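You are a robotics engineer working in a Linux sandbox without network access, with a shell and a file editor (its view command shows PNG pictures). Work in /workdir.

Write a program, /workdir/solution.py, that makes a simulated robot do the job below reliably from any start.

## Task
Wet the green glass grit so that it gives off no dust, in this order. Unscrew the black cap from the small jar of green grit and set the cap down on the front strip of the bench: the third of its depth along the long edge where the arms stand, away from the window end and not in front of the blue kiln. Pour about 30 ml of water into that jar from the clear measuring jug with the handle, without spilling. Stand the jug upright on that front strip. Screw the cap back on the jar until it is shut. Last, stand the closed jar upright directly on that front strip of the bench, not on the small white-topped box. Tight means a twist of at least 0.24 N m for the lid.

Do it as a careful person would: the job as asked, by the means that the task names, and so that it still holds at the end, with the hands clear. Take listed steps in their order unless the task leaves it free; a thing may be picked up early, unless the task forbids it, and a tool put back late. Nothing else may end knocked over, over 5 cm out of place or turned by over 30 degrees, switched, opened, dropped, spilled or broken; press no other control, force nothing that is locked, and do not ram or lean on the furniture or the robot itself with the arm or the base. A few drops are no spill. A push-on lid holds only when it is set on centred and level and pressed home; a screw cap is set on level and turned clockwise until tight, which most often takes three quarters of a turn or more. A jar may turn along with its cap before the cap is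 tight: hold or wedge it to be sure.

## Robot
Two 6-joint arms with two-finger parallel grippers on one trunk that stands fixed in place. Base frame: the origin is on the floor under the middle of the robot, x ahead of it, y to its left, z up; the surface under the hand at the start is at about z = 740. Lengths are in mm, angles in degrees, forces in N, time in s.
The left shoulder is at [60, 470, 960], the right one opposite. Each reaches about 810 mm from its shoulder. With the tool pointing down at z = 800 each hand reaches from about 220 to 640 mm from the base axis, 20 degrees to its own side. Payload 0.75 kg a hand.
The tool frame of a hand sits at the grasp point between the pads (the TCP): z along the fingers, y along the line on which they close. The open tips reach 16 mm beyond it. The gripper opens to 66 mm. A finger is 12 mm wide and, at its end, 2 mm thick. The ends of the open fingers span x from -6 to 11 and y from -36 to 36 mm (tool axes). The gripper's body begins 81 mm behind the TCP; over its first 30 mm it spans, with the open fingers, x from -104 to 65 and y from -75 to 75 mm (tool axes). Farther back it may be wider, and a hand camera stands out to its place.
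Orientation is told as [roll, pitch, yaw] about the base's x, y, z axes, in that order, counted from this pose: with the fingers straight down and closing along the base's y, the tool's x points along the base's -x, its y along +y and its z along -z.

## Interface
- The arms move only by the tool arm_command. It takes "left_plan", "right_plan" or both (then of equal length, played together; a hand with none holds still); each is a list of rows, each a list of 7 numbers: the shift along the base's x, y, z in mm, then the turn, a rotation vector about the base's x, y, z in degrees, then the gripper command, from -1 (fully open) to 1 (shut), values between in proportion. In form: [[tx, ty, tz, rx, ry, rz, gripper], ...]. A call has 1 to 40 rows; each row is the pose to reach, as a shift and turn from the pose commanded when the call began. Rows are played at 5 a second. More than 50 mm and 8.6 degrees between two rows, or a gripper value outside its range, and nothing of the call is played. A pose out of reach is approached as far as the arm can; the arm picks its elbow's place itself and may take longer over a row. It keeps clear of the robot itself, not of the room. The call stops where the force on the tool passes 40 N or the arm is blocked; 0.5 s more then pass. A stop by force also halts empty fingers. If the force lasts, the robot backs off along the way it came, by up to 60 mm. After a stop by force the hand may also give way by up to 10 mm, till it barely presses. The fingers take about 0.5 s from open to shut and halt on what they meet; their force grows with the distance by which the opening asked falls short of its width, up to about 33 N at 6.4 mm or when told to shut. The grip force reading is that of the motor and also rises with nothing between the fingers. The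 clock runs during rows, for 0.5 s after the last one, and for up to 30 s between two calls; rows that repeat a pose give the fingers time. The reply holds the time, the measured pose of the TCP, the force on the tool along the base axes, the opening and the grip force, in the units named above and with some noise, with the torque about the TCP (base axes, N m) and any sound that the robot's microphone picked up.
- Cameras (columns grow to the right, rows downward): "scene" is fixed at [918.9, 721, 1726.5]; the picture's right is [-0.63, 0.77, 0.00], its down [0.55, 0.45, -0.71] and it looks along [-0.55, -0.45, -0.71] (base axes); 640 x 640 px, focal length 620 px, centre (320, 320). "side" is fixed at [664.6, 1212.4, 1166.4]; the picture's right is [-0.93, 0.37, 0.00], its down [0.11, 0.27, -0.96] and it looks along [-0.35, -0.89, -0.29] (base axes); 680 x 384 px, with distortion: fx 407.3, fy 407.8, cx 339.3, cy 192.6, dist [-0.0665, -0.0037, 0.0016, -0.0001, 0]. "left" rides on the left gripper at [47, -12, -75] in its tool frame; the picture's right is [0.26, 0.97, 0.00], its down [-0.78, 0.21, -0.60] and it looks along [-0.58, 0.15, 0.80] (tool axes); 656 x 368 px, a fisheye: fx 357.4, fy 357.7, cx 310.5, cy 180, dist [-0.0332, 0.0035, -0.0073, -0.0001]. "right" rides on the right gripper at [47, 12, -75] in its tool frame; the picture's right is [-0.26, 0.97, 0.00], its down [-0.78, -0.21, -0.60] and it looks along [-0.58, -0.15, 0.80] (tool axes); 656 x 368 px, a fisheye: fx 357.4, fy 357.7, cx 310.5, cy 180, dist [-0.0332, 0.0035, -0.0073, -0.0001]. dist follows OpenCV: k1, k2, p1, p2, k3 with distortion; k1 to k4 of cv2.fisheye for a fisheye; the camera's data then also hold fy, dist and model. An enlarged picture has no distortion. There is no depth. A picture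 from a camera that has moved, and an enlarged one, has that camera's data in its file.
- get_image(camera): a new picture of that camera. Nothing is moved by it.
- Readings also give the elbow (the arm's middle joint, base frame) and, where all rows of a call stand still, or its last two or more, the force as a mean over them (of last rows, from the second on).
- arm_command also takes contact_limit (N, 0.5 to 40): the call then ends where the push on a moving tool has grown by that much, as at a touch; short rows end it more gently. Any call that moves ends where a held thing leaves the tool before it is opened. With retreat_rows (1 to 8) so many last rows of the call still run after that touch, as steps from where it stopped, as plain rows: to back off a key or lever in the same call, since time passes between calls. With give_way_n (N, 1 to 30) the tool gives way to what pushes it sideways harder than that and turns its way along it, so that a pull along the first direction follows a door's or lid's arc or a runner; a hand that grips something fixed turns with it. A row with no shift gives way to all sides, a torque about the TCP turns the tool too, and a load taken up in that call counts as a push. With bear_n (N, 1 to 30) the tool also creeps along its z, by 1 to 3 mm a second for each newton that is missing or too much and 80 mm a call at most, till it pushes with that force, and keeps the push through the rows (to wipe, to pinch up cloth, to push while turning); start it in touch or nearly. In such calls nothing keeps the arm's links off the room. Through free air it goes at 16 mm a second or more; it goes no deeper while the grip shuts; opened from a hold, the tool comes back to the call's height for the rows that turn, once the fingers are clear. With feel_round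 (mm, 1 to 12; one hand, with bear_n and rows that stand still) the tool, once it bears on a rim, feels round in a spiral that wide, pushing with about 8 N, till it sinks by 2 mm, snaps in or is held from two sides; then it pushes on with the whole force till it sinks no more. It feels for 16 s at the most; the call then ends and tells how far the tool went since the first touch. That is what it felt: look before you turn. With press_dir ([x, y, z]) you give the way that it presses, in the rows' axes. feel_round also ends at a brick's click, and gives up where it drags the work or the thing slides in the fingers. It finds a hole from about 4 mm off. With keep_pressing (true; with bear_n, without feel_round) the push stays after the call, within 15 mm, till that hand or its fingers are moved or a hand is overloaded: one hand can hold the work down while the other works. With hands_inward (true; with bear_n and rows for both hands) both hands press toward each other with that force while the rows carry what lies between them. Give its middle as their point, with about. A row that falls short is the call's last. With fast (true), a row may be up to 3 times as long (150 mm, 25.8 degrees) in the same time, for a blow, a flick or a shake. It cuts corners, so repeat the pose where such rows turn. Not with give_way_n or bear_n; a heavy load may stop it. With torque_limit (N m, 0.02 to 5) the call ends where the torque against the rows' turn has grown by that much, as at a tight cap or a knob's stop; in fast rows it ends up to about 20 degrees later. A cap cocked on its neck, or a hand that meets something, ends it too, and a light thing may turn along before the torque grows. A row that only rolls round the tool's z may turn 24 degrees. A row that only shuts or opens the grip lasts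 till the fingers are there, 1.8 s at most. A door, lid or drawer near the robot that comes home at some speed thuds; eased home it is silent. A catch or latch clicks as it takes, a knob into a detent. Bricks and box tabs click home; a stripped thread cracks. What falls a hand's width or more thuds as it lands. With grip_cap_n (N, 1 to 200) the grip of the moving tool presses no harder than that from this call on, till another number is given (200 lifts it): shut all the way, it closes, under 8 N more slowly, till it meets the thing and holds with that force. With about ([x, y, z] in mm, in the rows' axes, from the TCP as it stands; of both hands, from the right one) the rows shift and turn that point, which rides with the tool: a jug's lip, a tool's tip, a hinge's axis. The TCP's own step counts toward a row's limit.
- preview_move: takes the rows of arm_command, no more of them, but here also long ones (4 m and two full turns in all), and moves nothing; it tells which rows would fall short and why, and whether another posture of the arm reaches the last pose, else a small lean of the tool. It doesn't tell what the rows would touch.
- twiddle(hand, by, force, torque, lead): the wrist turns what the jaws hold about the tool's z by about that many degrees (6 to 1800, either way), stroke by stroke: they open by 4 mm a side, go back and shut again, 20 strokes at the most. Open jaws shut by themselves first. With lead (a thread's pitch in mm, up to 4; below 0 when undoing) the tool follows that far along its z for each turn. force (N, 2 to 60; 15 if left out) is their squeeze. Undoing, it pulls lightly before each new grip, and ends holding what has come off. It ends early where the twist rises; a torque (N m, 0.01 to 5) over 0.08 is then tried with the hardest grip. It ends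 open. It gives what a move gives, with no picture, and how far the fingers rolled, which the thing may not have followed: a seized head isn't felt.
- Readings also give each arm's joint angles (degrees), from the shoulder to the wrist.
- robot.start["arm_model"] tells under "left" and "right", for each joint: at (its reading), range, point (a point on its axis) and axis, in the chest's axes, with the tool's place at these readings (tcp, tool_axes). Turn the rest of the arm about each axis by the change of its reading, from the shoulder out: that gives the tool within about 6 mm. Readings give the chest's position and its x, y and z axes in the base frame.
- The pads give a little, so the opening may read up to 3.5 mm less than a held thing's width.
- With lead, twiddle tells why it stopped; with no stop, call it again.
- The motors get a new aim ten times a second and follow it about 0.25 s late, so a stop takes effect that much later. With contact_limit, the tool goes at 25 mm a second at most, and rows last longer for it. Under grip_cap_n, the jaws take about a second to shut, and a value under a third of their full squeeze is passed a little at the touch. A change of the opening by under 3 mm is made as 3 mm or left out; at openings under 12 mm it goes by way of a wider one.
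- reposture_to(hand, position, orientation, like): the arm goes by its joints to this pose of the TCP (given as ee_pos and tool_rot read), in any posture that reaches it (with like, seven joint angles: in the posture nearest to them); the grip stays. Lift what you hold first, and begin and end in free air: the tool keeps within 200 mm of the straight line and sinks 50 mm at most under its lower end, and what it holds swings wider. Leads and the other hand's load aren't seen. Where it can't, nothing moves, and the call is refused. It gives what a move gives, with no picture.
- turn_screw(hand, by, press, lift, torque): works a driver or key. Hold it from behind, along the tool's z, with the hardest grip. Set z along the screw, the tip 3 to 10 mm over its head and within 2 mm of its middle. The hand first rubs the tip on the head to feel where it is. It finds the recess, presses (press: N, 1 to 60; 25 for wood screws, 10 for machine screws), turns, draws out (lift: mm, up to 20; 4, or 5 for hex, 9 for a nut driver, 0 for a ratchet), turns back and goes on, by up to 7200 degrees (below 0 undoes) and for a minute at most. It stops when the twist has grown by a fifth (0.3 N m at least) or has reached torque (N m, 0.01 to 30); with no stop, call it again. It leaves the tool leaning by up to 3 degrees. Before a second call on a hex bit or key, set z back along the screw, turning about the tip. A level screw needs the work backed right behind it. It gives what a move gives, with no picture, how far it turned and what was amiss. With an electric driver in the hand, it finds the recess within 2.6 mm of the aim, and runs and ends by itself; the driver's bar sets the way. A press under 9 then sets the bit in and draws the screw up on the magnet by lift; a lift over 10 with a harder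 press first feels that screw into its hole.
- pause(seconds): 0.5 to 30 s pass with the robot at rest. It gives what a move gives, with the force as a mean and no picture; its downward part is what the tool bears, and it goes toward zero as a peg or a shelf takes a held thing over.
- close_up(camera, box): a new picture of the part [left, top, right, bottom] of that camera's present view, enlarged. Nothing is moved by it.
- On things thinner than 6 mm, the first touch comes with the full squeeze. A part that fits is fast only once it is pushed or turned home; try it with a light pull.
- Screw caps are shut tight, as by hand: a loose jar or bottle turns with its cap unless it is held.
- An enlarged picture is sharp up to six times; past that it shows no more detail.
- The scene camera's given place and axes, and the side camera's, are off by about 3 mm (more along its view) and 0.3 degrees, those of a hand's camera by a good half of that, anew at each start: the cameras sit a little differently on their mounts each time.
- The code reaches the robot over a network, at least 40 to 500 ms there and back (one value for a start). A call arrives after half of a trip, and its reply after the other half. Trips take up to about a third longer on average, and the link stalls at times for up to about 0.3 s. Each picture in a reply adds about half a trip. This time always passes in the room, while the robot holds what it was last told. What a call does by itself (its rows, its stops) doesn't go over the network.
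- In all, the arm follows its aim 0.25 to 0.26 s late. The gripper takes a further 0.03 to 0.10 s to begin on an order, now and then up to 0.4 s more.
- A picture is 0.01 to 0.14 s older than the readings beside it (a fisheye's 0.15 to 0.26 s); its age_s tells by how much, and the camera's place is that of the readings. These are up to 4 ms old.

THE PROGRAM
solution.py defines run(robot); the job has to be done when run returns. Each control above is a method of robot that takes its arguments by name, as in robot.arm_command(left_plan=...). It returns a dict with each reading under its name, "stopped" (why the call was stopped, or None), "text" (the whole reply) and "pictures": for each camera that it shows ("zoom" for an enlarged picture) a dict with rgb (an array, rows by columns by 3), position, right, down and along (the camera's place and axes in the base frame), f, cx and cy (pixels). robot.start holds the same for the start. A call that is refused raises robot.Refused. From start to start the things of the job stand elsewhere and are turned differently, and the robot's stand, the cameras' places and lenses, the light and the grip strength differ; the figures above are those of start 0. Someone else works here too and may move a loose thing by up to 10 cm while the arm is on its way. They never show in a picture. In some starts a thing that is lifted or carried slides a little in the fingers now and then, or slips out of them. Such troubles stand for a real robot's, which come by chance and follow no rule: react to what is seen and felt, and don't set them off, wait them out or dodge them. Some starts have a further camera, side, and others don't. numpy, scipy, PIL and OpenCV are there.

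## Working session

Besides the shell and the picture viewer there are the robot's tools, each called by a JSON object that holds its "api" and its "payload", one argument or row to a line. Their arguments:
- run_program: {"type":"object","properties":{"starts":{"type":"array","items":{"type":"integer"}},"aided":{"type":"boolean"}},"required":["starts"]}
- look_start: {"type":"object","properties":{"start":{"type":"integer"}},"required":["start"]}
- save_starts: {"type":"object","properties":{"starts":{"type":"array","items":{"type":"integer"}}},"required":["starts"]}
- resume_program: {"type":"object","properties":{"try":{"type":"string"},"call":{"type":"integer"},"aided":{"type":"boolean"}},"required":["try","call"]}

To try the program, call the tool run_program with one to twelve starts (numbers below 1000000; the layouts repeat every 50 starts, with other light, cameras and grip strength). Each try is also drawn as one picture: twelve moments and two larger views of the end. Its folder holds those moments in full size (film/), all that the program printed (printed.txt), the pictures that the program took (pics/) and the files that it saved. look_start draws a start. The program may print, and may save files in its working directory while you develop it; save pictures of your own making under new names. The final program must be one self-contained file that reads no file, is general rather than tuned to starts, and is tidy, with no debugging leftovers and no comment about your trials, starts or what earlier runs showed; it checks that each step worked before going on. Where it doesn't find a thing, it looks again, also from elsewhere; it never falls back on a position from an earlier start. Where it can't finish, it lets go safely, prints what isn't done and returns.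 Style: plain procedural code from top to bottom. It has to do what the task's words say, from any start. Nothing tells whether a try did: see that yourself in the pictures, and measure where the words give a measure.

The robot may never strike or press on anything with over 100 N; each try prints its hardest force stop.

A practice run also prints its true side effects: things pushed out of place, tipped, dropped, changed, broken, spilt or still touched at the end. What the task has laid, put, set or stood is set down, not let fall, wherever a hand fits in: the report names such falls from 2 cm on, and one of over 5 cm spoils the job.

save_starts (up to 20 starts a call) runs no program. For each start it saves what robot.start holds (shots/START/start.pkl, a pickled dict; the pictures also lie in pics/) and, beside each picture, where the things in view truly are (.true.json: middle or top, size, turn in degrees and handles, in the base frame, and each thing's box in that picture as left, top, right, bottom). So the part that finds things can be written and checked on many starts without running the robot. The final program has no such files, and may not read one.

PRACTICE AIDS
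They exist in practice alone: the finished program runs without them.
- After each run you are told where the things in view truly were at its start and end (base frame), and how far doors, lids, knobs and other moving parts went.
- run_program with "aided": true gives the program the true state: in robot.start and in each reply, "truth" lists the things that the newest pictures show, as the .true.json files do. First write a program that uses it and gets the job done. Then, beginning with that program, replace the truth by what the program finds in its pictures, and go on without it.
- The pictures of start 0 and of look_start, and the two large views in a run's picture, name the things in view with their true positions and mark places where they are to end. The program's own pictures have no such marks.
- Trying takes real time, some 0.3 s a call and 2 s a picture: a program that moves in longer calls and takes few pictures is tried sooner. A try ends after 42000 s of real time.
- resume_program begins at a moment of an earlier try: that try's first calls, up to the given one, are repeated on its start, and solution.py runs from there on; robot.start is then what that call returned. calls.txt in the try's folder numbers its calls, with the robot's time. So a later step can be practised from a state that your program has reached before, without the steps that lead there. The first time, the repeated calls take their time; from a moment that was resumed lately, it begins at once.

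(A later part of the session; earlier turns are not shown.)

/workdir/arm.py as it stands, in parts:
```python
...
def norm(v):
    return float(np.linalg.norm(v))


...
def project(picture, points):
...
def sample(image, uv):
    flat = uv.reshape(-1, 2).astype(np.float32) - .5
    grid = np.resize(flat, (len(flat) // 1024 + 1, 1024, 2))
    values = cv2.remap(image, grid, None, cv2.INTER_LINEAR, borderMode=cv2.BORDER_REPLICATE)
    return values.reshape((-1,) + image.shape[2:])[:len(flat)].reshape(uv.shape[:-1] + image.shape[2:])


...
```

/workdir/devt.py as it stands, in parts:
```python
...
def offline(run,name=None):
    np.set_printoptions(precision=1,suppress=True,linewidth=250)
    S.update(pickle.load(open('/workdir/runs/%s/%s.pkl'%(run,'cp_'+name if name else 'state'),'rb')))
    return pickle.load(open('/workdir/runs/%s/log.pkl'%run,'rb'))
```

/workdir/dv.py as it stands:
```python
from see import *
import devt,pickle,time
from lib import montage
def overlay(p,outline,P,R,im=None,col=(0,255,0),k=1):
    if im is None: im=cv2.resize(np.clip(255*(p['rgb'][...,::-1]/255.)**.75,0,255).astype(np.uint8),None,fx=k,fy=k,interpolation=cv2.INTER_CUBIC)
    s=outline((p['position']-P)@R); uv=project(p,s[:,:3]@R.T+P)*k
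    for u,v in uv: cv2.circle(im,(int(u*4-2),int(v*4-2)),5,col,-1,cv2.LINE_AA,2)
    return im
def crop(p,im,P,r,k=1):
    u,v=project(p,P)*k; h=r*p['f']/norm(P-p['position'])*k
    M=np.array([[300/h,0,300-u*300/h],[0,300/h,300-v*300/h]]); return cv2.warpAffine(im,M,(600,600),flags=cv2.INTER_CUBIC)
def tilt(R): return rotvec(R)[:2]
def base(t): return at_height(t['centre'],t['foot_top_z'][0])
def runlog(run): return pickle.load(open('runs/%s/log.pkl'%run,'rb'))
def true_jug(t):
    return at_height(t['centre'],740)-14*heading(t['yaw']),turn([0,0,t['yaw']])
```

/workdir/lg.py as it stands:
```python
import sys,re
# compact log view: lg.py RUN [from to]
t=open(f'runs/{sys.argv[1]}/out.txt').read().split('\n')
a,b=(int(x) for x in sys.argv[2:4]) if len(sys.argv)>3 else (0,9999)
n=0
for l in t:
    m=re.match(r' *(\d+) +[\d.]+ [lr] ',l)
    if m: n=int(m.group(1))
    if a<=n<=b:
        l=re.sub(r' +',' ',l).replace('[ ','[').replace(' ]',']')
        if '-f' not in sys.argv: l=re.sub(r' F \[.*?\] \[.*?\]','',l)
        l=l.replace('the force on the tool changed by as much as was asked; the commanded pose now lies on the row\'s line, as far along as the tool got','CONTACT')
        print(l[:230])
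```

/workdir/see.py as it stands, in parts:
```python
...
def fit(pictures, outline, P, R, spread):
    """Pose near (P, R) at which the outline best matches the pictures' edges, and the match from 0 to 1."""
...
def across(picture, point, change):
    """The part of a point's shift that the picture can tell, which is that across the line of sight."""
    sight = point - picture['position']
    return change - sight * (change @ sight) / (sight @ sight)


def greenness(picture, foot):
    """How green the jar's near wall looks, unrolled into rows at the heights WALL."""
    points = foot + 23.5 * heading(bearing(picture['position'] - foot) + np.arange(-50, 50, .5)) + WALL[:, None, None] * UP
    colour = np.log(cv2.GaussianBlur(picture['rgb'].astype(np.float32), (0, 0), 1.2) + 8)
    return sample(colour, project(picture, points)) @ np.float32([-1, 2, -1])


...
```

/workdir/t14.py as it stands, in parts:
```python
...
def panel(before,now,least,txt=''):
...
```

```bash
cd /workdir && python3 lg.py 026_start2 36 47 -f| cut -c1-200;  python3 lg.py 026_start2 164 176 -f| cut -c1-200; ls runs/026_start2/film; echo; python3 lg.py 026_start4 | grep -v "true jug" | cut -c1-170 | awk 'NR>20' | head -250
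```

```text
 37 55.1 r reposture<go [365.9 -161.3 971.6] q [45.2 19.1 81. -1.3 81. 159.7] F [-10.7, -12.2, -2.9] [-0.21, 0.38, -0.02] o 66.1
 38 56.2 r move<take_top [368.5 -156.8 920.9] q [45.2 22.3 86. -1.2 72.4 159.8] F [2.9, 2.7, 6.4] [-0.29, 0.16, 0.06] o 66.1
 examine right cap [367.2 -156.3 870.3] [-0.9 1.5 -1.7] 0 0.72
 40 59.4 r move<take_top [368.7 -156. 886.7] q [45.4 24.2 90. -1.4 65.7 160.2] F [5.6, 4.4, 1.5] [-0.19, 0.16, 0.03] o 66.1
 41 60.6 r move<take_top [366.3 -156.8 886.9] q [45.6 24.1 90. -1.4 66.3 160.3] F [0.5, 1.3, -2.8] [0.24, -0.27, 0.03] o 66.1
 42 62.5 r fingers<grip [366.7 -157.4 887.] q [45.4 24.1 90. -1.3 66.4 160.] F [2.9, 2.8, -0.4] [-0.14, -0.18, 0.03] o 42.3
 43 65.0 r roll<unscrew [366.9 -157.7 887.1] q [45.3 24.1 90. -1.3 66.4 145.7] F [2.0, 1.9, 0.3] [-0.12, 0.19, -0.37] o 42.3
 true lid [379, -151, 877, -77, 1]
 44 70.0 r roll<unscrew [364.2 -158.4 888.6] q [45.7 24. 89.8 -1.1 66.3 -26.8] F [1.1, 2.8, -6.7] [0.2, -0.22, -0.11] o 42.3
 true jar [376, -153, 843, -91, 1] lid [376, -154, 878, 96, 1]
 45 74.5 r roll<unscrew [366.6 -157. 890.3] q [45.5 23.8 89.8 -1.1 66.7 -159.8] F [-0.1, 0.7, -2.4] [0.14, -0.17, -0.02] o 42.3
 true jar [380, -151, 843, -90, 0] lid [380, -151, 880, -131, 1]
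 46 76.8 r move<shift [365.3 -158. 902.2] q [45.6 22.9 88.9 -1.1 68.9 -159.9] F [-1.0, -1.1, -2.6] [0.02, 0.13, 0.01] o 42.3
 true lid [378, -152, 892, -131, 1]
 gap [0.6 -1.9 78.2] guess [-1.4 -0.6 79.7] [367.2 -159.1 808.4] 0.72 0.47
164 225.7 r seat_cap<shut_jar [367. -160. 892.3] q [45.6 24.6 88.4 -0.9 68.9 -139.6] F [8.2, 8.0, 4.5] [-0.13, 0.36, 0.0] o 42.6
 true lid [378, -152, 879, -131, 1]
 gap [-0.1 -0.4 67.3] guess [-1.4 -1.1 67.3] [365.9 -159. 807.1] 0.68 0.68
166 234.7 r roll<screw_down [364.9 -158.8 889.9] q [45.5 24.8 88.5 -1.1 68.4 29.7] F [2.4, 1.8, 8.2] [-0.08, -0.03, 0.1] o 42.6
 true jar [374, -154, 843, -91, 1] lid [375, -154, 877, 59, 1]
167 241.0 r roll<screw_down [367.4 -158.1 889.2] q [45.6 24.8 88.6 -1.2 68.4 136.8] F [-4.4, -2.8, -2.0] [0.12, -0.31, -0.28] o 42.6
 >> ['stopped in row 23 (right hand): the torque grew by the amount asked; the commanded pose is now the measured one']
 true jar [376, -151, 843, -96, 2] lid [376, -150, 877, -48, 2]
168 247.3 r roll<wrench [363.2 -153.9 889.3] q [46.4 24.8 88.6 -1.2 68.4 153.5] F [-10.1, -5.8, -3.6] [0.43, -0.33, 0.74] o 42.6
 true jar [372, -146, 843, -111, 1] lid [372, -145, 877, -63, 1]
CHECKPOINT stroke 168 real 703
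169 248.8 r fingers<screw_down [366.8 -157.7 889.4] q [45.9 24.8 88.6 -1.5 68.4 155.8] F [1.4, 3.2, 0.7] [-0.25, 0.24, 0.02] o 52.8
170 253.8 r roll<screw_down [366.3 -153.7 896.1] q [45.4 25.5 86.1 0.1 70.3 -11.] F [-3.6, -1.8, -0.2] [0.36, -0.04, -0.51] o 52.8
 true jar [352, -156, 844, -113, 6] lid [353, -160, 877, -65, 6]
171 258.1 r roll<screw_down [368.9 -160. 891.4] q [46. 25.5 87.1 -2.4 70.2 -138.8] F [0.6, 0.1, 1.7] [-0.04, 0.08, -0.03] o 52.5
 true jar [371, -144, 847, -128, 64] lid [388, -169, 862, -69, 64]
172 259.9 r fingers<grip [372.5 -165.8 891.5] q [45.6 25.5 87.1 -3.4 70.5 -140.3] F [1.9, -3.8, 4.9] [-0.04, -0.04, 0.31] o 20.3
 true jar [375, -139, 844, -127, 60] lid [391, -164, 861, -67, 60]
TROUBLE shut_jar the right hand did not get hold of the jar
173 262.4 r fingers<withdraw [372.7 -165.8 891.5] q [45.6 25.5 87.2 -3.4 70.4 -140.3] F [4.6, 4.5, 2.4] [-0.33, 0.22, 0.05] o 65.5
 true jar [372, -141, 845, -127, 60] lid [388, -165, 861, -68, 60]
174 264.7 r move<withdraw [368.9 -156.3 956.6] q [46.4 22.9 78.3 -2.3 82.5 -139.6] F [-1.0, -0.9, -3.5] [-0.13, -0.04, -0.03] o 65.5
175 266.2 l fingers<withdraw [362.9 -155.1 842.4] q [65.9 53.9 74.9 28.4 -19.8 155.1] F [-0.3, 2.4, -0.2] [0.14, 0.12, -0.11] o 66.1
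 true jar [382, -161, 832, -148, 90] lid [400, -190, 832, -147, 90]
176 268.5 l move<withdraw [325.9 -107.1 869.2] q [67.7 41.9 94.1 25.4 -26.8 160.] F [2.5, -5.9, -4.7] [-0.14, -0.1, 0.02] o 66.1
00_0s.png
01_12s.png
02_37s.png
03_55s.png
04_77s.png
05_104s.png
06_127s.png
07_161s.png
08_191s.png
09_226s.png
10_283s.png
11_318s.png

 19 31.6 l fingers<withdraw [423.7 192.9 865.8] q [38.4 27.8 89.1 -3.6 63.6 -31.1] o 44.2
 20 33.9 l move<withdraw [425.7 191.3 935.2] q [38.4 23.8 81.7 -3.7 75.6 -31.] o 44.2
 21 34.9 l move<rise [426.5 190.5 1001.] q [38.4 21.6 72.2 -3.6 86.9 -31.] o 44.2
 22 36.1 l reposture<go [363. 283.6 1053.9] q [32.9 0.6 91.1 -3.5 89.7 0.6] o 44.2
 examine left jug [468.6 213.5 742.] [-9.3 -0.7 2.] 77 0.52
CHECKPOINT ready_jug 23 real 46
 24 38.2 l fingers<gape [361.8 285. 1053.6] q [32.7 0.5 91.4 -3.4 89.9 0.8] o 66.0
 25 41.1 l reposture<go [363.5 -123.8 981.4] q [68.3 34.3 81.6 69. -17.7 113.8] o 66.0
 box [-0.4 7.2 -1.4 1.2 -1.1 1.5] [16 24 24 16]
 examine left jar [422.4 -198. 806.4] [-0.6 -0.2 0.4] 0 0.8
 28 44.0 l move<hold_jar [378.1 -146.5 859.7] q [67.4 52.7 72.5 41.9 -20.8 143.4] o 66.0
 examine left jar [421.3 -197.5 807.4] [-1.1 0.5 1.4] 0 0.63
 30 45.7 l move<hold_jar [395.2 -163.5 855.4] q [66.5 57.6 64. 43.5 -19. 140.8] o 66.0
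 31 47.9 l move<hold_jar [417.3 -193.7 846.3] q [65.7 67.5 45.1 67.1 -13.2 115.7] o 66.0
 32 49.7 l fingers<grip [417. -194.6 847.7] q [65.7 67.5 45.1 65. -13.2 117.9] o 50.1
 true jar [430, -201, 844, -90, 0]
 gap [-0.5 0.8 61.9] guess [0. 0. 64.5] [422. -197.7 807.6] 0.59 0.65
 34 53.2 r reposture<go [418.8 -200.1 971.6] q [36.7 20.6 79.2 -2.2 81.7 156.1] o 66.0
 35 54.2 r move<take_top [423.4 -197.1 918.2] q [36.7 23.9 84.5 -2.2 72.6 156.5] o 66.0
 examine right cap [422.7 -194.4 872.2] [0.7 3.3 0.1] 0 0.79
 37 57.0 r move<take_top [422.6 -193.8 890.6] q [37.1 25.7 87.2 -2.2 67.6 156.7] o 66.0
 38 58.8 r fingers<grip [423.6 -195. 891.1] q [36.9 25.7 87.2 -2.2 67.5 156.4] o 42.6
 39 61.2 r roll<unscrew [423.7 -194.6 891.2] q [36.9 25.6 87.3 -2.2 67.3 141.4] o 42.6
 true lid [430, -200, 876, -76, 1]
 40 66.2 r roll<unscrew [423.3 -197.1 892.8] q [36.9 25.4 87.2 -2.6 67.6 -30.4] o 42.6
 true jar [431, -199, 843, -90, 0] lid [431, -200, 878, 96, 0]
 41 70.6 r roll<unscrew [424. -196. 894.] q [37. 25.3 87.2 -2.5 67.7 -163.4] o 42.6
 true lid [429, -200, 879, -131, 1]
 42 72.8 r move<shift [422. -196.3 902.9] q [37. 24.7 86.3 -2.3 69.9 -163.6] o 42.6
 true jar [429, -201, 843, -91, 0] lid [427, -201, 888, -131, 1]
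 gap [-1.4 -0.2 76.2] guess [-1.6 -1.3 76.4] [420.9 -198. 807.1] 0.71 0.65
 44 74.5 r move<shift [420.6 -197.1 940.2] q [36.9 22.2 82.9 -2. 75.7 -163.7] o 42.6
 true lid [426, -202, 926, -131, 1]
 45 77.4 r move<park_cap [435.9 -361.3 934.2] q [16.3 11. 100.9 -2.4 67.9 -167.1] o 42.6
 true lid [440, -366, 919, -148, 1]
 46 79.6 r move<set_down [434.6 -362.2 785.4] q [16.2 26.7 110.1 -2.3 43.5 -166.5] o 42.6
 true lid [438, -366, 769, -148, 1]
 47 82.2 r move<set_down [433.9 -363.5 762.6] q [16. 29.6 110.9 -2.4 39.3 -167.2] o 42.6
 >> ["stopped in row 10 (right hand): CONTACT"]
 true lid [437, -367, 747, -148, 1]
 48 83.6 r fingers<withdraw [433.8 -363.8 762.6] q [16. 29.6 111. -2.5 39.3 -167.] o 65.6
 49 85.8 r move<withdraw [431.7 -363.6 833.4] q [16.1 20.2 109.2 -2.2 51.2 -167.6] o 65.6
 50 87.2 l fingers<withdraw [417.1 -194.9 846.8] q [65.7 67.7 44.6 67.5 -13.1 115.2] o 66.0
 51 89.5 l move<withdraw [377.8 -146.4 868.8] q [67.4 51.6 73.3 39.9 -21.1 145.] o 66.0
 examine right cap [432.2 -361. 741.5] [-0.8 1.9 1.5] 0 0.89
CHECKPOINT open_jar 52 real 133
 53 91.8 r move<rise [433.3 -363. 938.8] q [16. 10.6 100.5 -2.1 69.5 -167.6] o 65.6
 54 93.3 r reposture<watch [487.9 -348.2 985.8] q [6.4 24. 74.5 20. 90.9 -114.] o 65.6
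 box [-3.8 -4.5 -1.7 -0.5 -0. 0.2] [24 17 16 24]
 56 96.0 l move<rise [378.2 -144.2 997.8] q [67.3 38.5 70.8 84.9 -14.1 97.5] o 66.0
 57 98.8 l reposture<go [353.6 284.6 1054.1] q [33.3 0.5 91.3 -2.8 90.1 1.5] o 66.0
 examine left jug [462.7 216.3 745.] [-5.9 2.7 5.] 77 0.63
 examine right jar [421.3 -196.6 804.8] [0.5 1.4 -2.3] 0 0.86
 63 101.4 l fingers<gape [352.8 286.6 1053.6] q [33.2 0.2 91.7 -3.2 90.2 1.3] o 36.0
 64 105.0 l reposture<go [430.5 319.4 982.2] q [31.5 0.4 148. 17.9 -53. -9.7] o 36.0
 65 107.5 l move<take_jug [442.4 320.5 835.] q [30.1 38.5 142.2 12.8 -83.1 1.1] o 36.0
 66 108.7 l move<take_jug [444.6 319.1 842.2] q [30.3 37.8 142. 13. -83.6 1.2] o 36.0
 examine right jug [464.6 212.8 743.8] [1.9 -3.5 3.8] 77 0.63
 68 111.4 l move<take_jug [486.3 307. 836.7] q [27.8 39.4 133.4 10.3 -76.5 -0.7] o 36.0
 69 113.2 l fingers<grip [486.7 306.8 837.6] q [27.7 39.3 133.4 10.2 -76.5 0.] o 6.2
 70 115.0 l move<shift [488. 307. 859.6] q [27.9 34. 134.7 11. -72. -2.7] o 6.1
CHECKPOINT jug 70 real 163
 71 117.1 l move<shift [485. 306.9 986.8] q [27.9 6.6 136.7 14.7 -47.2 -10.6] o 6.1
 72 121.3 l travel<bring_jug [548.1 -71.5 994.3] q [50. 47.1 63.2 12.7 -14. -11.1] o 6.1
 73 125.2 l bring_jug<wet_grit [530.9 -87.5 1013.] q [54.2 47.1 61.1 39.8 -18. -85.9] o 6.1
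CHECKPOINT near 73 real 177
 frame [0.3 -1.3 -0.2] [0.1 -0.8 -0.8] 0.81
 75 126.9 r reposture<watch [490.9 -350.8 856.1] q [-3.8 49.1 73.9 49.1 96.7 -134.8] o 65.6
 frame [1. -2. 2.1] [0. 0.3 1.7] 0.66
 jug [-0.6 2.3 2.6] [-0.4 0. -0.] 0.46 [0.43, 0.49]
 77 130.5 l move<bring_jug [525.8 -97.9 999.6] q [55.4 49.6 59.2 41.7 -20.1 -94.] o 6.1
 frame [0.9 -2. 2.3] [-0. 0.3 1.8] 0.66
 jug [0.1 -1.3 0.] [-0.5 0.8 -0.7] 0.54 [0.54]
CHECKPOINT brought 78 real 189
 80 131.9 l tip<pour [524. -99. 1000.6] q [55.8 49.6 59.2 42.9 -20.7 -96.5] o 6.1
 tilt 57.2 57.21 lip [6.5 5.7 82.5] level 4.0 t 131.9
 82 132.9 l tip<pour [522.1 -100.8 1002.9] q [56. 49.6 59.2 41.8 -21.3 -96.1] o 6.1
 tilt 58.4 57.78 lip [5.8 4.1 83.5] level 4.0 t 132.9
 84 133.8 l tip<pour [522.5 -100.2 1000.8] q [55.9 49.6 59.1 43.1 -20.7 -98.9] o 6.1
 tilt 59.6 59.29 lip [7. 8.3 77.9] level 4.0 t 133.8
 86 134.8 l tip<pour [520.3 -103.6 1004.6] q [56.3 49.6 58.4 45. -20.4 -102.8] o 6.1
 tilt 60.8 61.19 lip [7.2 8. 77.6] level 4.0 t 134.8
 88 135.7 l tip<pour [515.5 -108.8 1008.3] q [56.7 49.7 57.7 45.1 -19.9 -104.1] o 6.1
 tilt 62.0 62.29 lip [3. 5.7 78.8] level 4.0 t 135.7
 90 136.7 l tip<pour [515.1 -109.5 1008.6] q [56.8 49.6 57.7 45.5 -19.9 -104.6] o 6.1
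 tilt 63.2 62.38 lip [2.5 5.3 79.] level 4.0 t 136.7
 92 137.6 l tip<pour [514.3 -111.6 1013.9] q [57. 49.7 56.9 47. -19.8 -108.9] o 6.1
 tilt 64.4 65.11 lip [6.1 7.3 78.6] level 4.0 t 137.6
 94 138.5 l tip<pour [511.8 -114.7 1017.9] q [57.4 49.7 56.3 47.7 -19.8 -110.] o 6.1
 tilt 65.6 65.44 lip [4.3 4.6 81.9] level 4.0 t 138.5
 96 139.5 l tip<pour [511.5 -115.2 1018.5] q [57.4 49.7 56.2 47.8 -19.8 -111.3] o 6.1
 tilt 66.8 66.63 lip [5.8 6.3 80.1] level 4.0 t 139.5
 98 140.4 l tip<pour [508.7 -118.1 1023.] q [57.8 49.7 55.5 49.3 -19.8 -114.5] o 6.1
 tilt 68.0 68.26 lip [5.7 6. 81.4] level 4.0 t 140.4
100 141.4 l tip<pour [508.4 -118.4 1022.8] q [57.9 49.7 55.3 50.5 -19.7 -116.7] o 6.1
 tilt 69.2 69.22 lip [6.6 7.8 79.5] level 4.0 t 141.4
102 142.3 l tip<pour [504.1 -122.3 1024.5] q [58.4 49.7 55. 51.9 -19.7 -118.9] o 6.1
 tilt 70.4 70.13 lip [3.4 5.9 79.6] level 4.0 t 142.3
104 143.3 l tip<pour [502.6 -123. 1026.8] q [58.7 49.7 54.9 51.9 -20.6 -120.3] o 6.1
 tilt 71.6 71.59 lip [5.7 6.4 79.2] level 6.2 t 143.3
106 144.5 r pour<wet_grit [491.3 -351. 854.9] q [-3.9 49.5 73.7 49.3 96.9 -134.8] o 65.6
 tilt 71.6 71.6 lip [5.4 5.9 79.8] level 12.8 t 144.5
108 145.7 r pour<wet_grit [491.3 -351.2 854.7] q [-3.9 49.5 73.7 49.3 96.9 -134.8] o 65.6
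 tilt 71.6 71.6 lip [5.3 5.8 80.3] level 16.8 t 145.7
110 146.7 l tip<pour [508. -117.1 1024.7] q [58.3 49.7 55.3 52.6 -21.2 -117.] o 6.1
111 148.7 r pour<wet_grit [491.3 -351.2 854.5] q [-3.9 49.5 73.7 49.4 97. -134.8] o 65.6
 tilt 71.6 67.71 lip [7.2 4.4 83.2] level 18.0 t 148.7
113 149.7 l tip<pour [505. -120.1 1022.] q [58.4 49.7 55.3 52.8 -20.4 -120.] o 6.1
 tilt 70.6 70.42 lip [5.2 8. 76.5] level 18.0 t 149.7
115 150.6 l tip<pour [501.6 -123.5 1026.1] q [58.8 49.7 54.7 53.9 -20.4 -122.] o 6.1
 tilt 71.1 71.34 lip [3.4 6.3 79.] level 18.0 t 150.6
117 151.7 l tip<pour [502.1 -123.4 1028.1] q [58.9 49.7 54.5 54.3 -20.7 -122.8] o 6.1
 tilt 71.6 71.67 lip [5.1 6.2 80.3] level 19.6 t 151.7
119 152.6 l tip<pour [507.3 -117. 1024.2] q [58.5 49.7 55.3 53.7 -21.8 -117.7] o 6.1
120 154.7 r pour<wet_grit [491.4 -351.2 854.1] q [-3.9 49.6 73.7 49.4 97. -134.8] o 65.6
 tilt 71.6 67.42 lip [6.8 3.4 83.5] level 23.4 t 154.7
CHECKPOINT poured 121 real 503
CHECKPOINT wet_grit 121 real 503
122 159.1 l return_jug<stand_jug [547.8 -77.8 1002.] q [50.3 47.6 60.9 13.3 -12.9 -13.3] o 6.1
123 163.5 l travel<return_jug [486.3 311. 969.1] q [27.9 10.9 137.3 14.7 -53.2 -10.] o 6.1
124 165.5 l move<set_down [485. 307.3 862.9] q [27.7 33.6 135.5 10.3 -72.8 -3.8] o 6.1
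125 168.8 l move<set_down [491.1 306.5 836.6] q [27.5 40.7 132.2 10. -78.2 0.4] o 6.2
 >> ["stopped in row 13 (left hand): CONTACT"]
126 170.2 l fingers<withdraw [491.1 306.6 836.1] q [27.5 40.7 132.1 10.1 -78. -0.9] o 36.2
127 172.4 l move<withdraw [428.9 320.2 852.3] q [31.3 36.2 145.4 13.2 -86.5 1.1] o 36.2
128 173.8 r reposture<watch [488.8 -347.2 968.4] q [6.4 27.2 72.8 21.3 91.6 -113.1] o 65.6
129 175.6 l move<rise [428.5 318.4 1000.3] q [31.7 -3. 147.8 18.3 -51.1 -11.3] o 36.2
130 179.2 l reposture<go [342.8 292.4 1059.3] q [33.3 -2.7 94.1 -3.1 89.7 0.9] o 36.2
 examine left jug [463.8 214. 745.4] [1. -2.3 5.4] 74 0.36
 examine left jug [468.2 213.5 741.] [-4.5 -0.8 1.] 75 0.38
 examine left jug [468.3 213.4 740.6] [-22.4 8.2 0.6] 75 0.38
 examine left jug [366.2 166.8 737.1] [1.5 0.5 -2.9] 153 0.25
 examine scene jug [470.2 219.5 737.9] [3.5 2.2 -2.1] 76 0.45
138 183.6 l reposture<go [342.1 360.9 1056.6] q [22.7 -7.9 100.3 -3.3 89.8 1.5] o 36.2
 examine left jug [470.1 212.4 739.] [-0.1 -7.1 1.1] 75 0.24
 examine left jug [547.5 267.5 739.5] [-1.7 5. -0.5] 96 0.23
 examine left jug [568.4 248.2 730.6] [-10.8 -8.3 -9.4] 104 0.22
 examine left jug [540.7 268.3 745.8] [15.5 -12.2 5.8] 103 0.23
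 examine scene jug [471.6 220.6 736.7] [3.4 3.2 -3.3] 76 0.45
146 189.1 l reposture<go [286.9 270.3 1056.6] q [42.4 -8. 100.5 -3.3 89.6 1.1] o 36.2
 examine left jug [470.3 210.4 739.1] [-1.3 -10.3 2.4] 76 0.33
 examine left jug [501.1 292.5 731.5] [7.5 -1.1 -8.5] 2 0.3
 examine left jug [534.2 281.1 743.5] [-1.4 -0.5 3.5] -5 0.31
 examine left jug [548.1 277.1 735.8] [-14.4 4.5 -4.2] 11 0.25
 examine scene jug [473.1 221.9 735.8] [3.5 3.3 -4.2] 76 0.44
154 194.1 l reposture<go [410.5 258.5 1059.8] q [32.3 12.2 74.8 -3.4 94.3 1.1] o 36.2
 examine left jug [465.2 215.1 744.8] [-7.9 -6.8 9.] 75 0.57
CHECKPOINT stand_jug 158 real 608
159 196.6 l fingers<gape [411.9 258.6 1059.9] q [32.1 12.4 74.5 -3.1 94.3 1.] o 66.0
160 199.5 l reposture<go [363.6 -125.4 988.] q [67.9 34.8 79.6 66.8 -15.4 116.6] o 66.0
 box [0.3 -0.4 0.3 0. -0.2 0.] [19 21 24 24]
 examine left jar [422.5 -198.9 805.9] [1.2 -2.3 -0.1] 0 0.74
163 202.4 l move<hold_jar [378.6 -146.2 854.9] q [67.4 53.1 72.4 41.7 -20.5 143.7] o 66.0
 examine left jar [421.9 -199.6 807.4] [-0.6 -0.7 1.4] 0 0.47
165 204.0 l move<hold_jar [395.8 -165.5 856.9] q [66.6 57.8 63.4 44.8 -18.6 139.5] o 66.0
166 206.3 l move<hold_jar [417.7 -195. 845.3] q [65.7 68. 44.3 69. -13.1 114.1] o 66.0
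167 208.1 l fingers<grip [418.4 -194.6 845.9] q [65.7 68. 44.2 69.1 -13.3 114.3] o 50.0
168 209.6 r reposture<go [428. -362.8 830.8] q [16.8 21.7 107. -1.6 54. -142.6] o 65.6
169 210.6 r move<take_top [433.1 -360.7 794.7] q [17. 25.6 109.2 -2.1 45.3 -142.6] o 65.6
 examine right cap [430.2 -367.8 741.2] [-2. -6.8 1.2] 0 0.86
171 212.1 r move<take_top [429.8 -367.6 789.8] q [16. 25.7 110.4 -1.3 44.1 -143.3] o 65.6
 examine right cap [429.9 -367.7 741.4] [-0.2 0.1 1.4] 0 0.85
173 214.8 r move<take_top [429.4 -367.9 762.3] q [16.1 29.3 111.1 -2. 39.4 -141.9] o 65.6
174 216.7 r fingers<grip [429.5 -367.7 762.3] q [16.2 29.3 111.1 -1.9 39.4 -142.3] o 42.7
 true lid [437, -365, 747, -147, 0]
175 219.5 r move<shift [428.9 -368.8 950.6] q [16. 9.4 99.5 -1.7 71.6 -142.7] o 42.7
 true lid [437, -368, 935, -147, 1]
CHECKPOINT picked 175 real 656
 cap [0.4 -1.3 20.7] [-2.6 -0.4 0.] 0.81
178 221.6 r reposture<go [422.3 -202. 960.6] q [36.8 21.9 79.1 -1.9 80. -143.] o 42.7
 true lid [430, -200, 946, -126, 1]
179 223.5 r move<seat_cap [423.3 -198.1 915.8] q [37. 25. 82.9 -1.7 73.5 -143.2] o 42.7
 true lid [431, -196, 901, -126, 1]
 gap [2.7 -3.8 86.8] guess [-0.1 1.3 88.8] [423. -197.6 807.7] 0.73 0.26
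181 225.8 r move<seat_cap [420.6 -193.8 904.3] q [37.6 25. 85.2 -1.7 69.8 -142.4] o 42.7
 true lid [429, -191, 890, -126, 0]
 gap [-0.7 1.6 73.5] guess [0.3 0.8 75.3] [423. -197.8 807.4] 0.71 0.38
CHECKPOINT over 182 real 676
183 227.3 r centre<seat_cap [420.7 -195.5 903.3] q [37.4 25. 85.4 -1.6 69.8 -142.6] o 42.7
 true lid [429, -193, 889, -126, 0]
184 229.4 r seat_cap<shut_jar [419.2 -197. 900.5] q [37.4 25.2 85.7 -1.7 70. -142.5] o 42.7
 true lid [427, -194, 886, -126, 1]
 gap [-2.6 -1.1 69.6] guess [-2.3 -1.7 69.7] [423.5 -199.4 805.5] 0.7 0.35
186 237.2 r roll<screw_down [421. -189.2 900.2] q [37.5 25.3 85.6 -1.7 69.5 25.5] o 42.7
 true jar [427, -202, 842, -90, 0] lid [428, -193, 886, 66, 0]
187 242.9 r roll<screw_down [425.2 -195.7 899.1] q [37.3 25.3 85.8 -1.9 69.3 144.8] o 42.7
 true jar [425, -203, 842, -91, 0] lid [429, -194, 885, -53, 1]
188 246.3 r roll<wrench [423.9 -195.2 899.7] q [37.5 25.3 85.7 -1.8 69.3 165.] o 42.7
 true lid [429, -193, 885, -73, 1]
CHECKPOINT stroke 188 real 850
189 247.8 r fingers<screw_down [423.5 -195.5 899.1] q [37.5 25.3 85.8 -1.8 69.3 165.2] o 52.7
 true lid [429, -186, 876, -66, 52]
190 252.8 r roll<screw_down [419.1 -191. 898.5] q [37.5 25.3 85.9 -1.8 69.2 -6.8] o 52.7
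 true jar [427, -202, 843, -91, 0]
191 257.2 r roll<screw_down [419.9 -196.5 897.7] q [37.5 25.3 86.1 -1.9 69. -139.9] o 52.7
192 258.9 r fingers<grip [419.7 -195.1 898.] q [37.6 25.3 86. -1.7 69. -139.8] o 19.5
 true lid [429, -185, 875, -64, 55]
TROUBLE shut_jar the right hand did not get hold of the jar
193 260.5 r fingers<withdraw [419.6 -195.4 897.8] q [37.6 25.3 86.1 -1.7 69. -139.8] o 66.0
 true lid [429, -185, 876, -67, 54]
194 262.8 r move<withdraw [418.9 -195.7 965.6] q [37.6 22.3 77.5 -1.8 81.7 -140.1] o 66.0
195 264.1 l fingers<withdraw [417.4 -196. 845.9] q [65.8 68.3 43.9 67.7 -13.4 115.3] o 66.0
 true lid [398, -123, 812, -153, 180]
196 266.4 l move<withdraw [379.8 -146.5 865.2] q [67.4 52.2 72.7 40.8 -21.5 144.5] o 66.0
197 268.2 l move<rise [379.1 -144.1 997.2] q [67.4 38.6 70.6 86.4 -14.5 96.7] o 66.0
198 269.5 l travel<reposture [365.4 -131.1 996.3] q [68. 35.3 77.8 67.9 -15.6 116.3] o 66.0
 box [0.3 -0.4 0.9 -0.1 0.2 -0.1] [23 18 14 24]
 examine left jar [420.2 -199.9 806.9] [-3.3 -0.6 1.4] 0 0.41
201 273.9 l reposture<go [305.8 16.1 1070.5] q [62.3 46.2 15.7 -3.1 118.4 1.1] o 66.0
 box [-1.2 0.9 -1. 0.1 -0. 0.] [18 22 14 17]
203 277.1 r reposture<go [330.4 -267. 1045.6] q [36.3 -1.6 95. -1.7 88.7 -4.3] o 66.0
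 box [1.7 1.3 2.6 0.1 0.6 -0.3] [20 21 13 24]
205 278.5 r reposture<go [314.5 -279.2 1055.8] q [36.2 -6.1 98.6 -1.7 89. -4.1] o 66.0
 examine right jar [405.5 -208.6 807.7] [-18. -9.3 2.2] 0 0.52
207 280.8 r reposture<go [401.5 -212.8 970.5] q [36.8 16.5 85.8 -2.2 78.9 -3.6] o 66.0
208 281.8 r move<take_top [408. -206. 918.2] q [36.9 20.4 90.1 -2. 69.8 -3.7] o 66.0
 examine right cap [411.3 -203.6 866.7] [5.8 5. -3.8] 0 0.52
210 284.8 r move<take_top [411. -203.6 884.9] q [37. 23.4 92.3 -2.1 64.3 -3.9] o 66.0
211 286.6 r fingers<grip [410.8 -204.1 884.7] q [37. 23.2 92.6 -2.2 64.1 -3.9] o 33.5
TROUBLE shut_jar the right hand did not get hold of the jar
212 287.9 r fingers<withdraw [410.5 -204.4 885.] q [37. 23.2 92.6 -2.2 64.2 -3.9] o 65.5
213 290.2 r move<withdraw [410.4 -205. 954.5] q [36.9 18.9 85.3 -2.2 76.2 -4.1] o 65.5
214 296.5 l travel<reposture [316.5 -179.8 1012.7] q [70.1 37.8 70.4 61.6 -3.9 108.7] o 64.8
215 298.1 l travel<reposture [351.5 -148.2 1007.2] q [69.2 36. 75.2 66.2 -14. 118.2] o 66.0
 box [-1.2 0.2 -0.6 -0.3 -0.2 0.2] [15 15 8 16]
 examine left jar [410.1 -188.9 802.3] [-1.2 14.7 -3.7] 0 0.41
218 302.6 l reposture<go [305.2 15.7 1068.] q [62.2 46.6 15.3 -2.8 118.5 1.2] o 66.0
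 box [0.3 0. 0.3 0.4 0.3 -0.1] [19 22 13 18]
220 304.4 r reposture<go [330.3 -266.4 1046.] q [36.4 -2.5 96.4 -1.8 87.2 -4.1] o 65.5
 box [-0.4 0.4 0.3 -0.1 -0.1 -0.1] [20 20 13 24]
222 305.9 r reposture<go [303.5 -285. 1057.] q [36.5 -8.6 101.1 -1.8 88.8 -4.] o 65.5
 examine right jar [404.8 -208.7 808.2] [-6.6 -5.1 2.2] 0 0.52
224 308.1 r reposture<go [400.8 -212.4 970.2] q [36.7 16.4 85.9 -1.9 78.9 -4.] o 65.5
225 309.2 r move<take_top [407.9 -207.7 918.7] q [36.6 20.3 90.3 -1.9 69.8 -4.1] o 65.5
 examine right cap [410.7 -203.5 866.7] [6. 5.2 -3.8] 0 0.51
227 312.1 r move<take_top [411.3 -202. 886.2] q [37. 23.5 91.8 -2. 64.7 -3.8] o 65.5
228 313.9 r fingers<grip [410.9 -202.2 885.4] q [37. 23.5 92.1 -2. 64.4 -3.7] o 33.7
 true jar [427, -200, 842, -88, 1]
TROUBLE shut_jar the right hand did not get hold of the jar
229 315.3 r fingers<withdraw [410.3 -202.3 884.4] q [37.1 23.5 92.3 -2. 64.3 -3.7] o 65.7
230 317.5 r move<withdraw [407.4 -203.7 956.6] q [37.2 18.6 85.3 -2.1 76.7 -3.8] o 65.7
231 321.0 l reposture<go [354. -130.8 987.] q [68.9 34.9 79.7 66.1 -15.6 117.8] o 66.0
 box [-0.8 0.1 0.1 -0.1 -0.2 0.2] [17 18 10 24]
 examine left jar [420.5 -199.4 806.] [9.8 4.1 -0.] 0 0.41
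234 324.6 l travel<reposture [342. -169.8 988.9] q [63. 40.9 63.8 48.7 17.4 93.1] o 65.9
 >> ['stopped in row 10 (left hand): the force on the tool passed its limit at 40 N (the readings are from after the stop) (hand on the other arm); the commanded pose is 
 box [0.3 -1.7 2.2 0.2 0.3 -0.1] [19 15 13 24]
236 327.5 r travel<reposture [327.8 -267.5 1055.7] q [36.3 -3.7 95.9 -1.6 87.9 -4.9] o 65.7
 box [-0.8 -0.6 -1. 0.1 -0.2 0.1] [20 14 11 24]
238 329.0 r reposture<go [303.6 -285.7 1056.3] q [36.5 -8.3 100.7 -2. 89.1 -4.2] o 65.7
```

```bash
cd /workdir && cat > t16.py <<'E'
from dv import *
import sys,t14,job
def pour_sheet(run,out,last=9):
    L=runlog(run); devt.offline(run,'brought')
    idx=[i for i,e in enumerate(L) if e['tag'] in('pour','gauge')]
    p=L[idx[0]]['picture']
    foot = fit([p], open_jar_outline, S['jar'], LEVEL, [1.5, 1.5, 1.5, 0, 0, 0])[0]
    foot = S['jar'] + across(p, foot, foot - S['jar'])
    ref=greenness(p,foot); ims=[];raw=[]
    for i in idx[-last:]:
        q=L[i]['picture']; im,lv=t14.panel(ref,greenness(q,foot),4,str(i)); ims.append(cv2.resize(im,(400,260)))
        right=np.cross(foot-q['position'],UP); right/=norm(right)
        g=foot+np.linspace(-45,45,400)[None,:,None]*right+np.linspace(100,-10,490)[:,None,None]*UP
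        raw.append(np.clip(255*(sample(q['rgb'],project(q,g))[...,::-1]/255.)**.7,0,255).astype(np.uint8))
    cols=[np.vstack([a,b]) for a,b in zip(raw,ims)]
    cols+=[0*cols[0]]*(-len(cols)%5)
    cv2.imwrite(out,np.vstack([np.hstack(cols[k:k+5]) for k in range(0,len(cols),5)]))
if __name__=='__main__':
    pour_sheet(sys.argv[1],sys.argv[2],int(sys.argv[3]) if len(sys.argv)>3 else 10)
E
python3 t16.py 026_start2 view/a.png; python3 t16.py 026_start4 view/b.png
```

```text
(no output)
```

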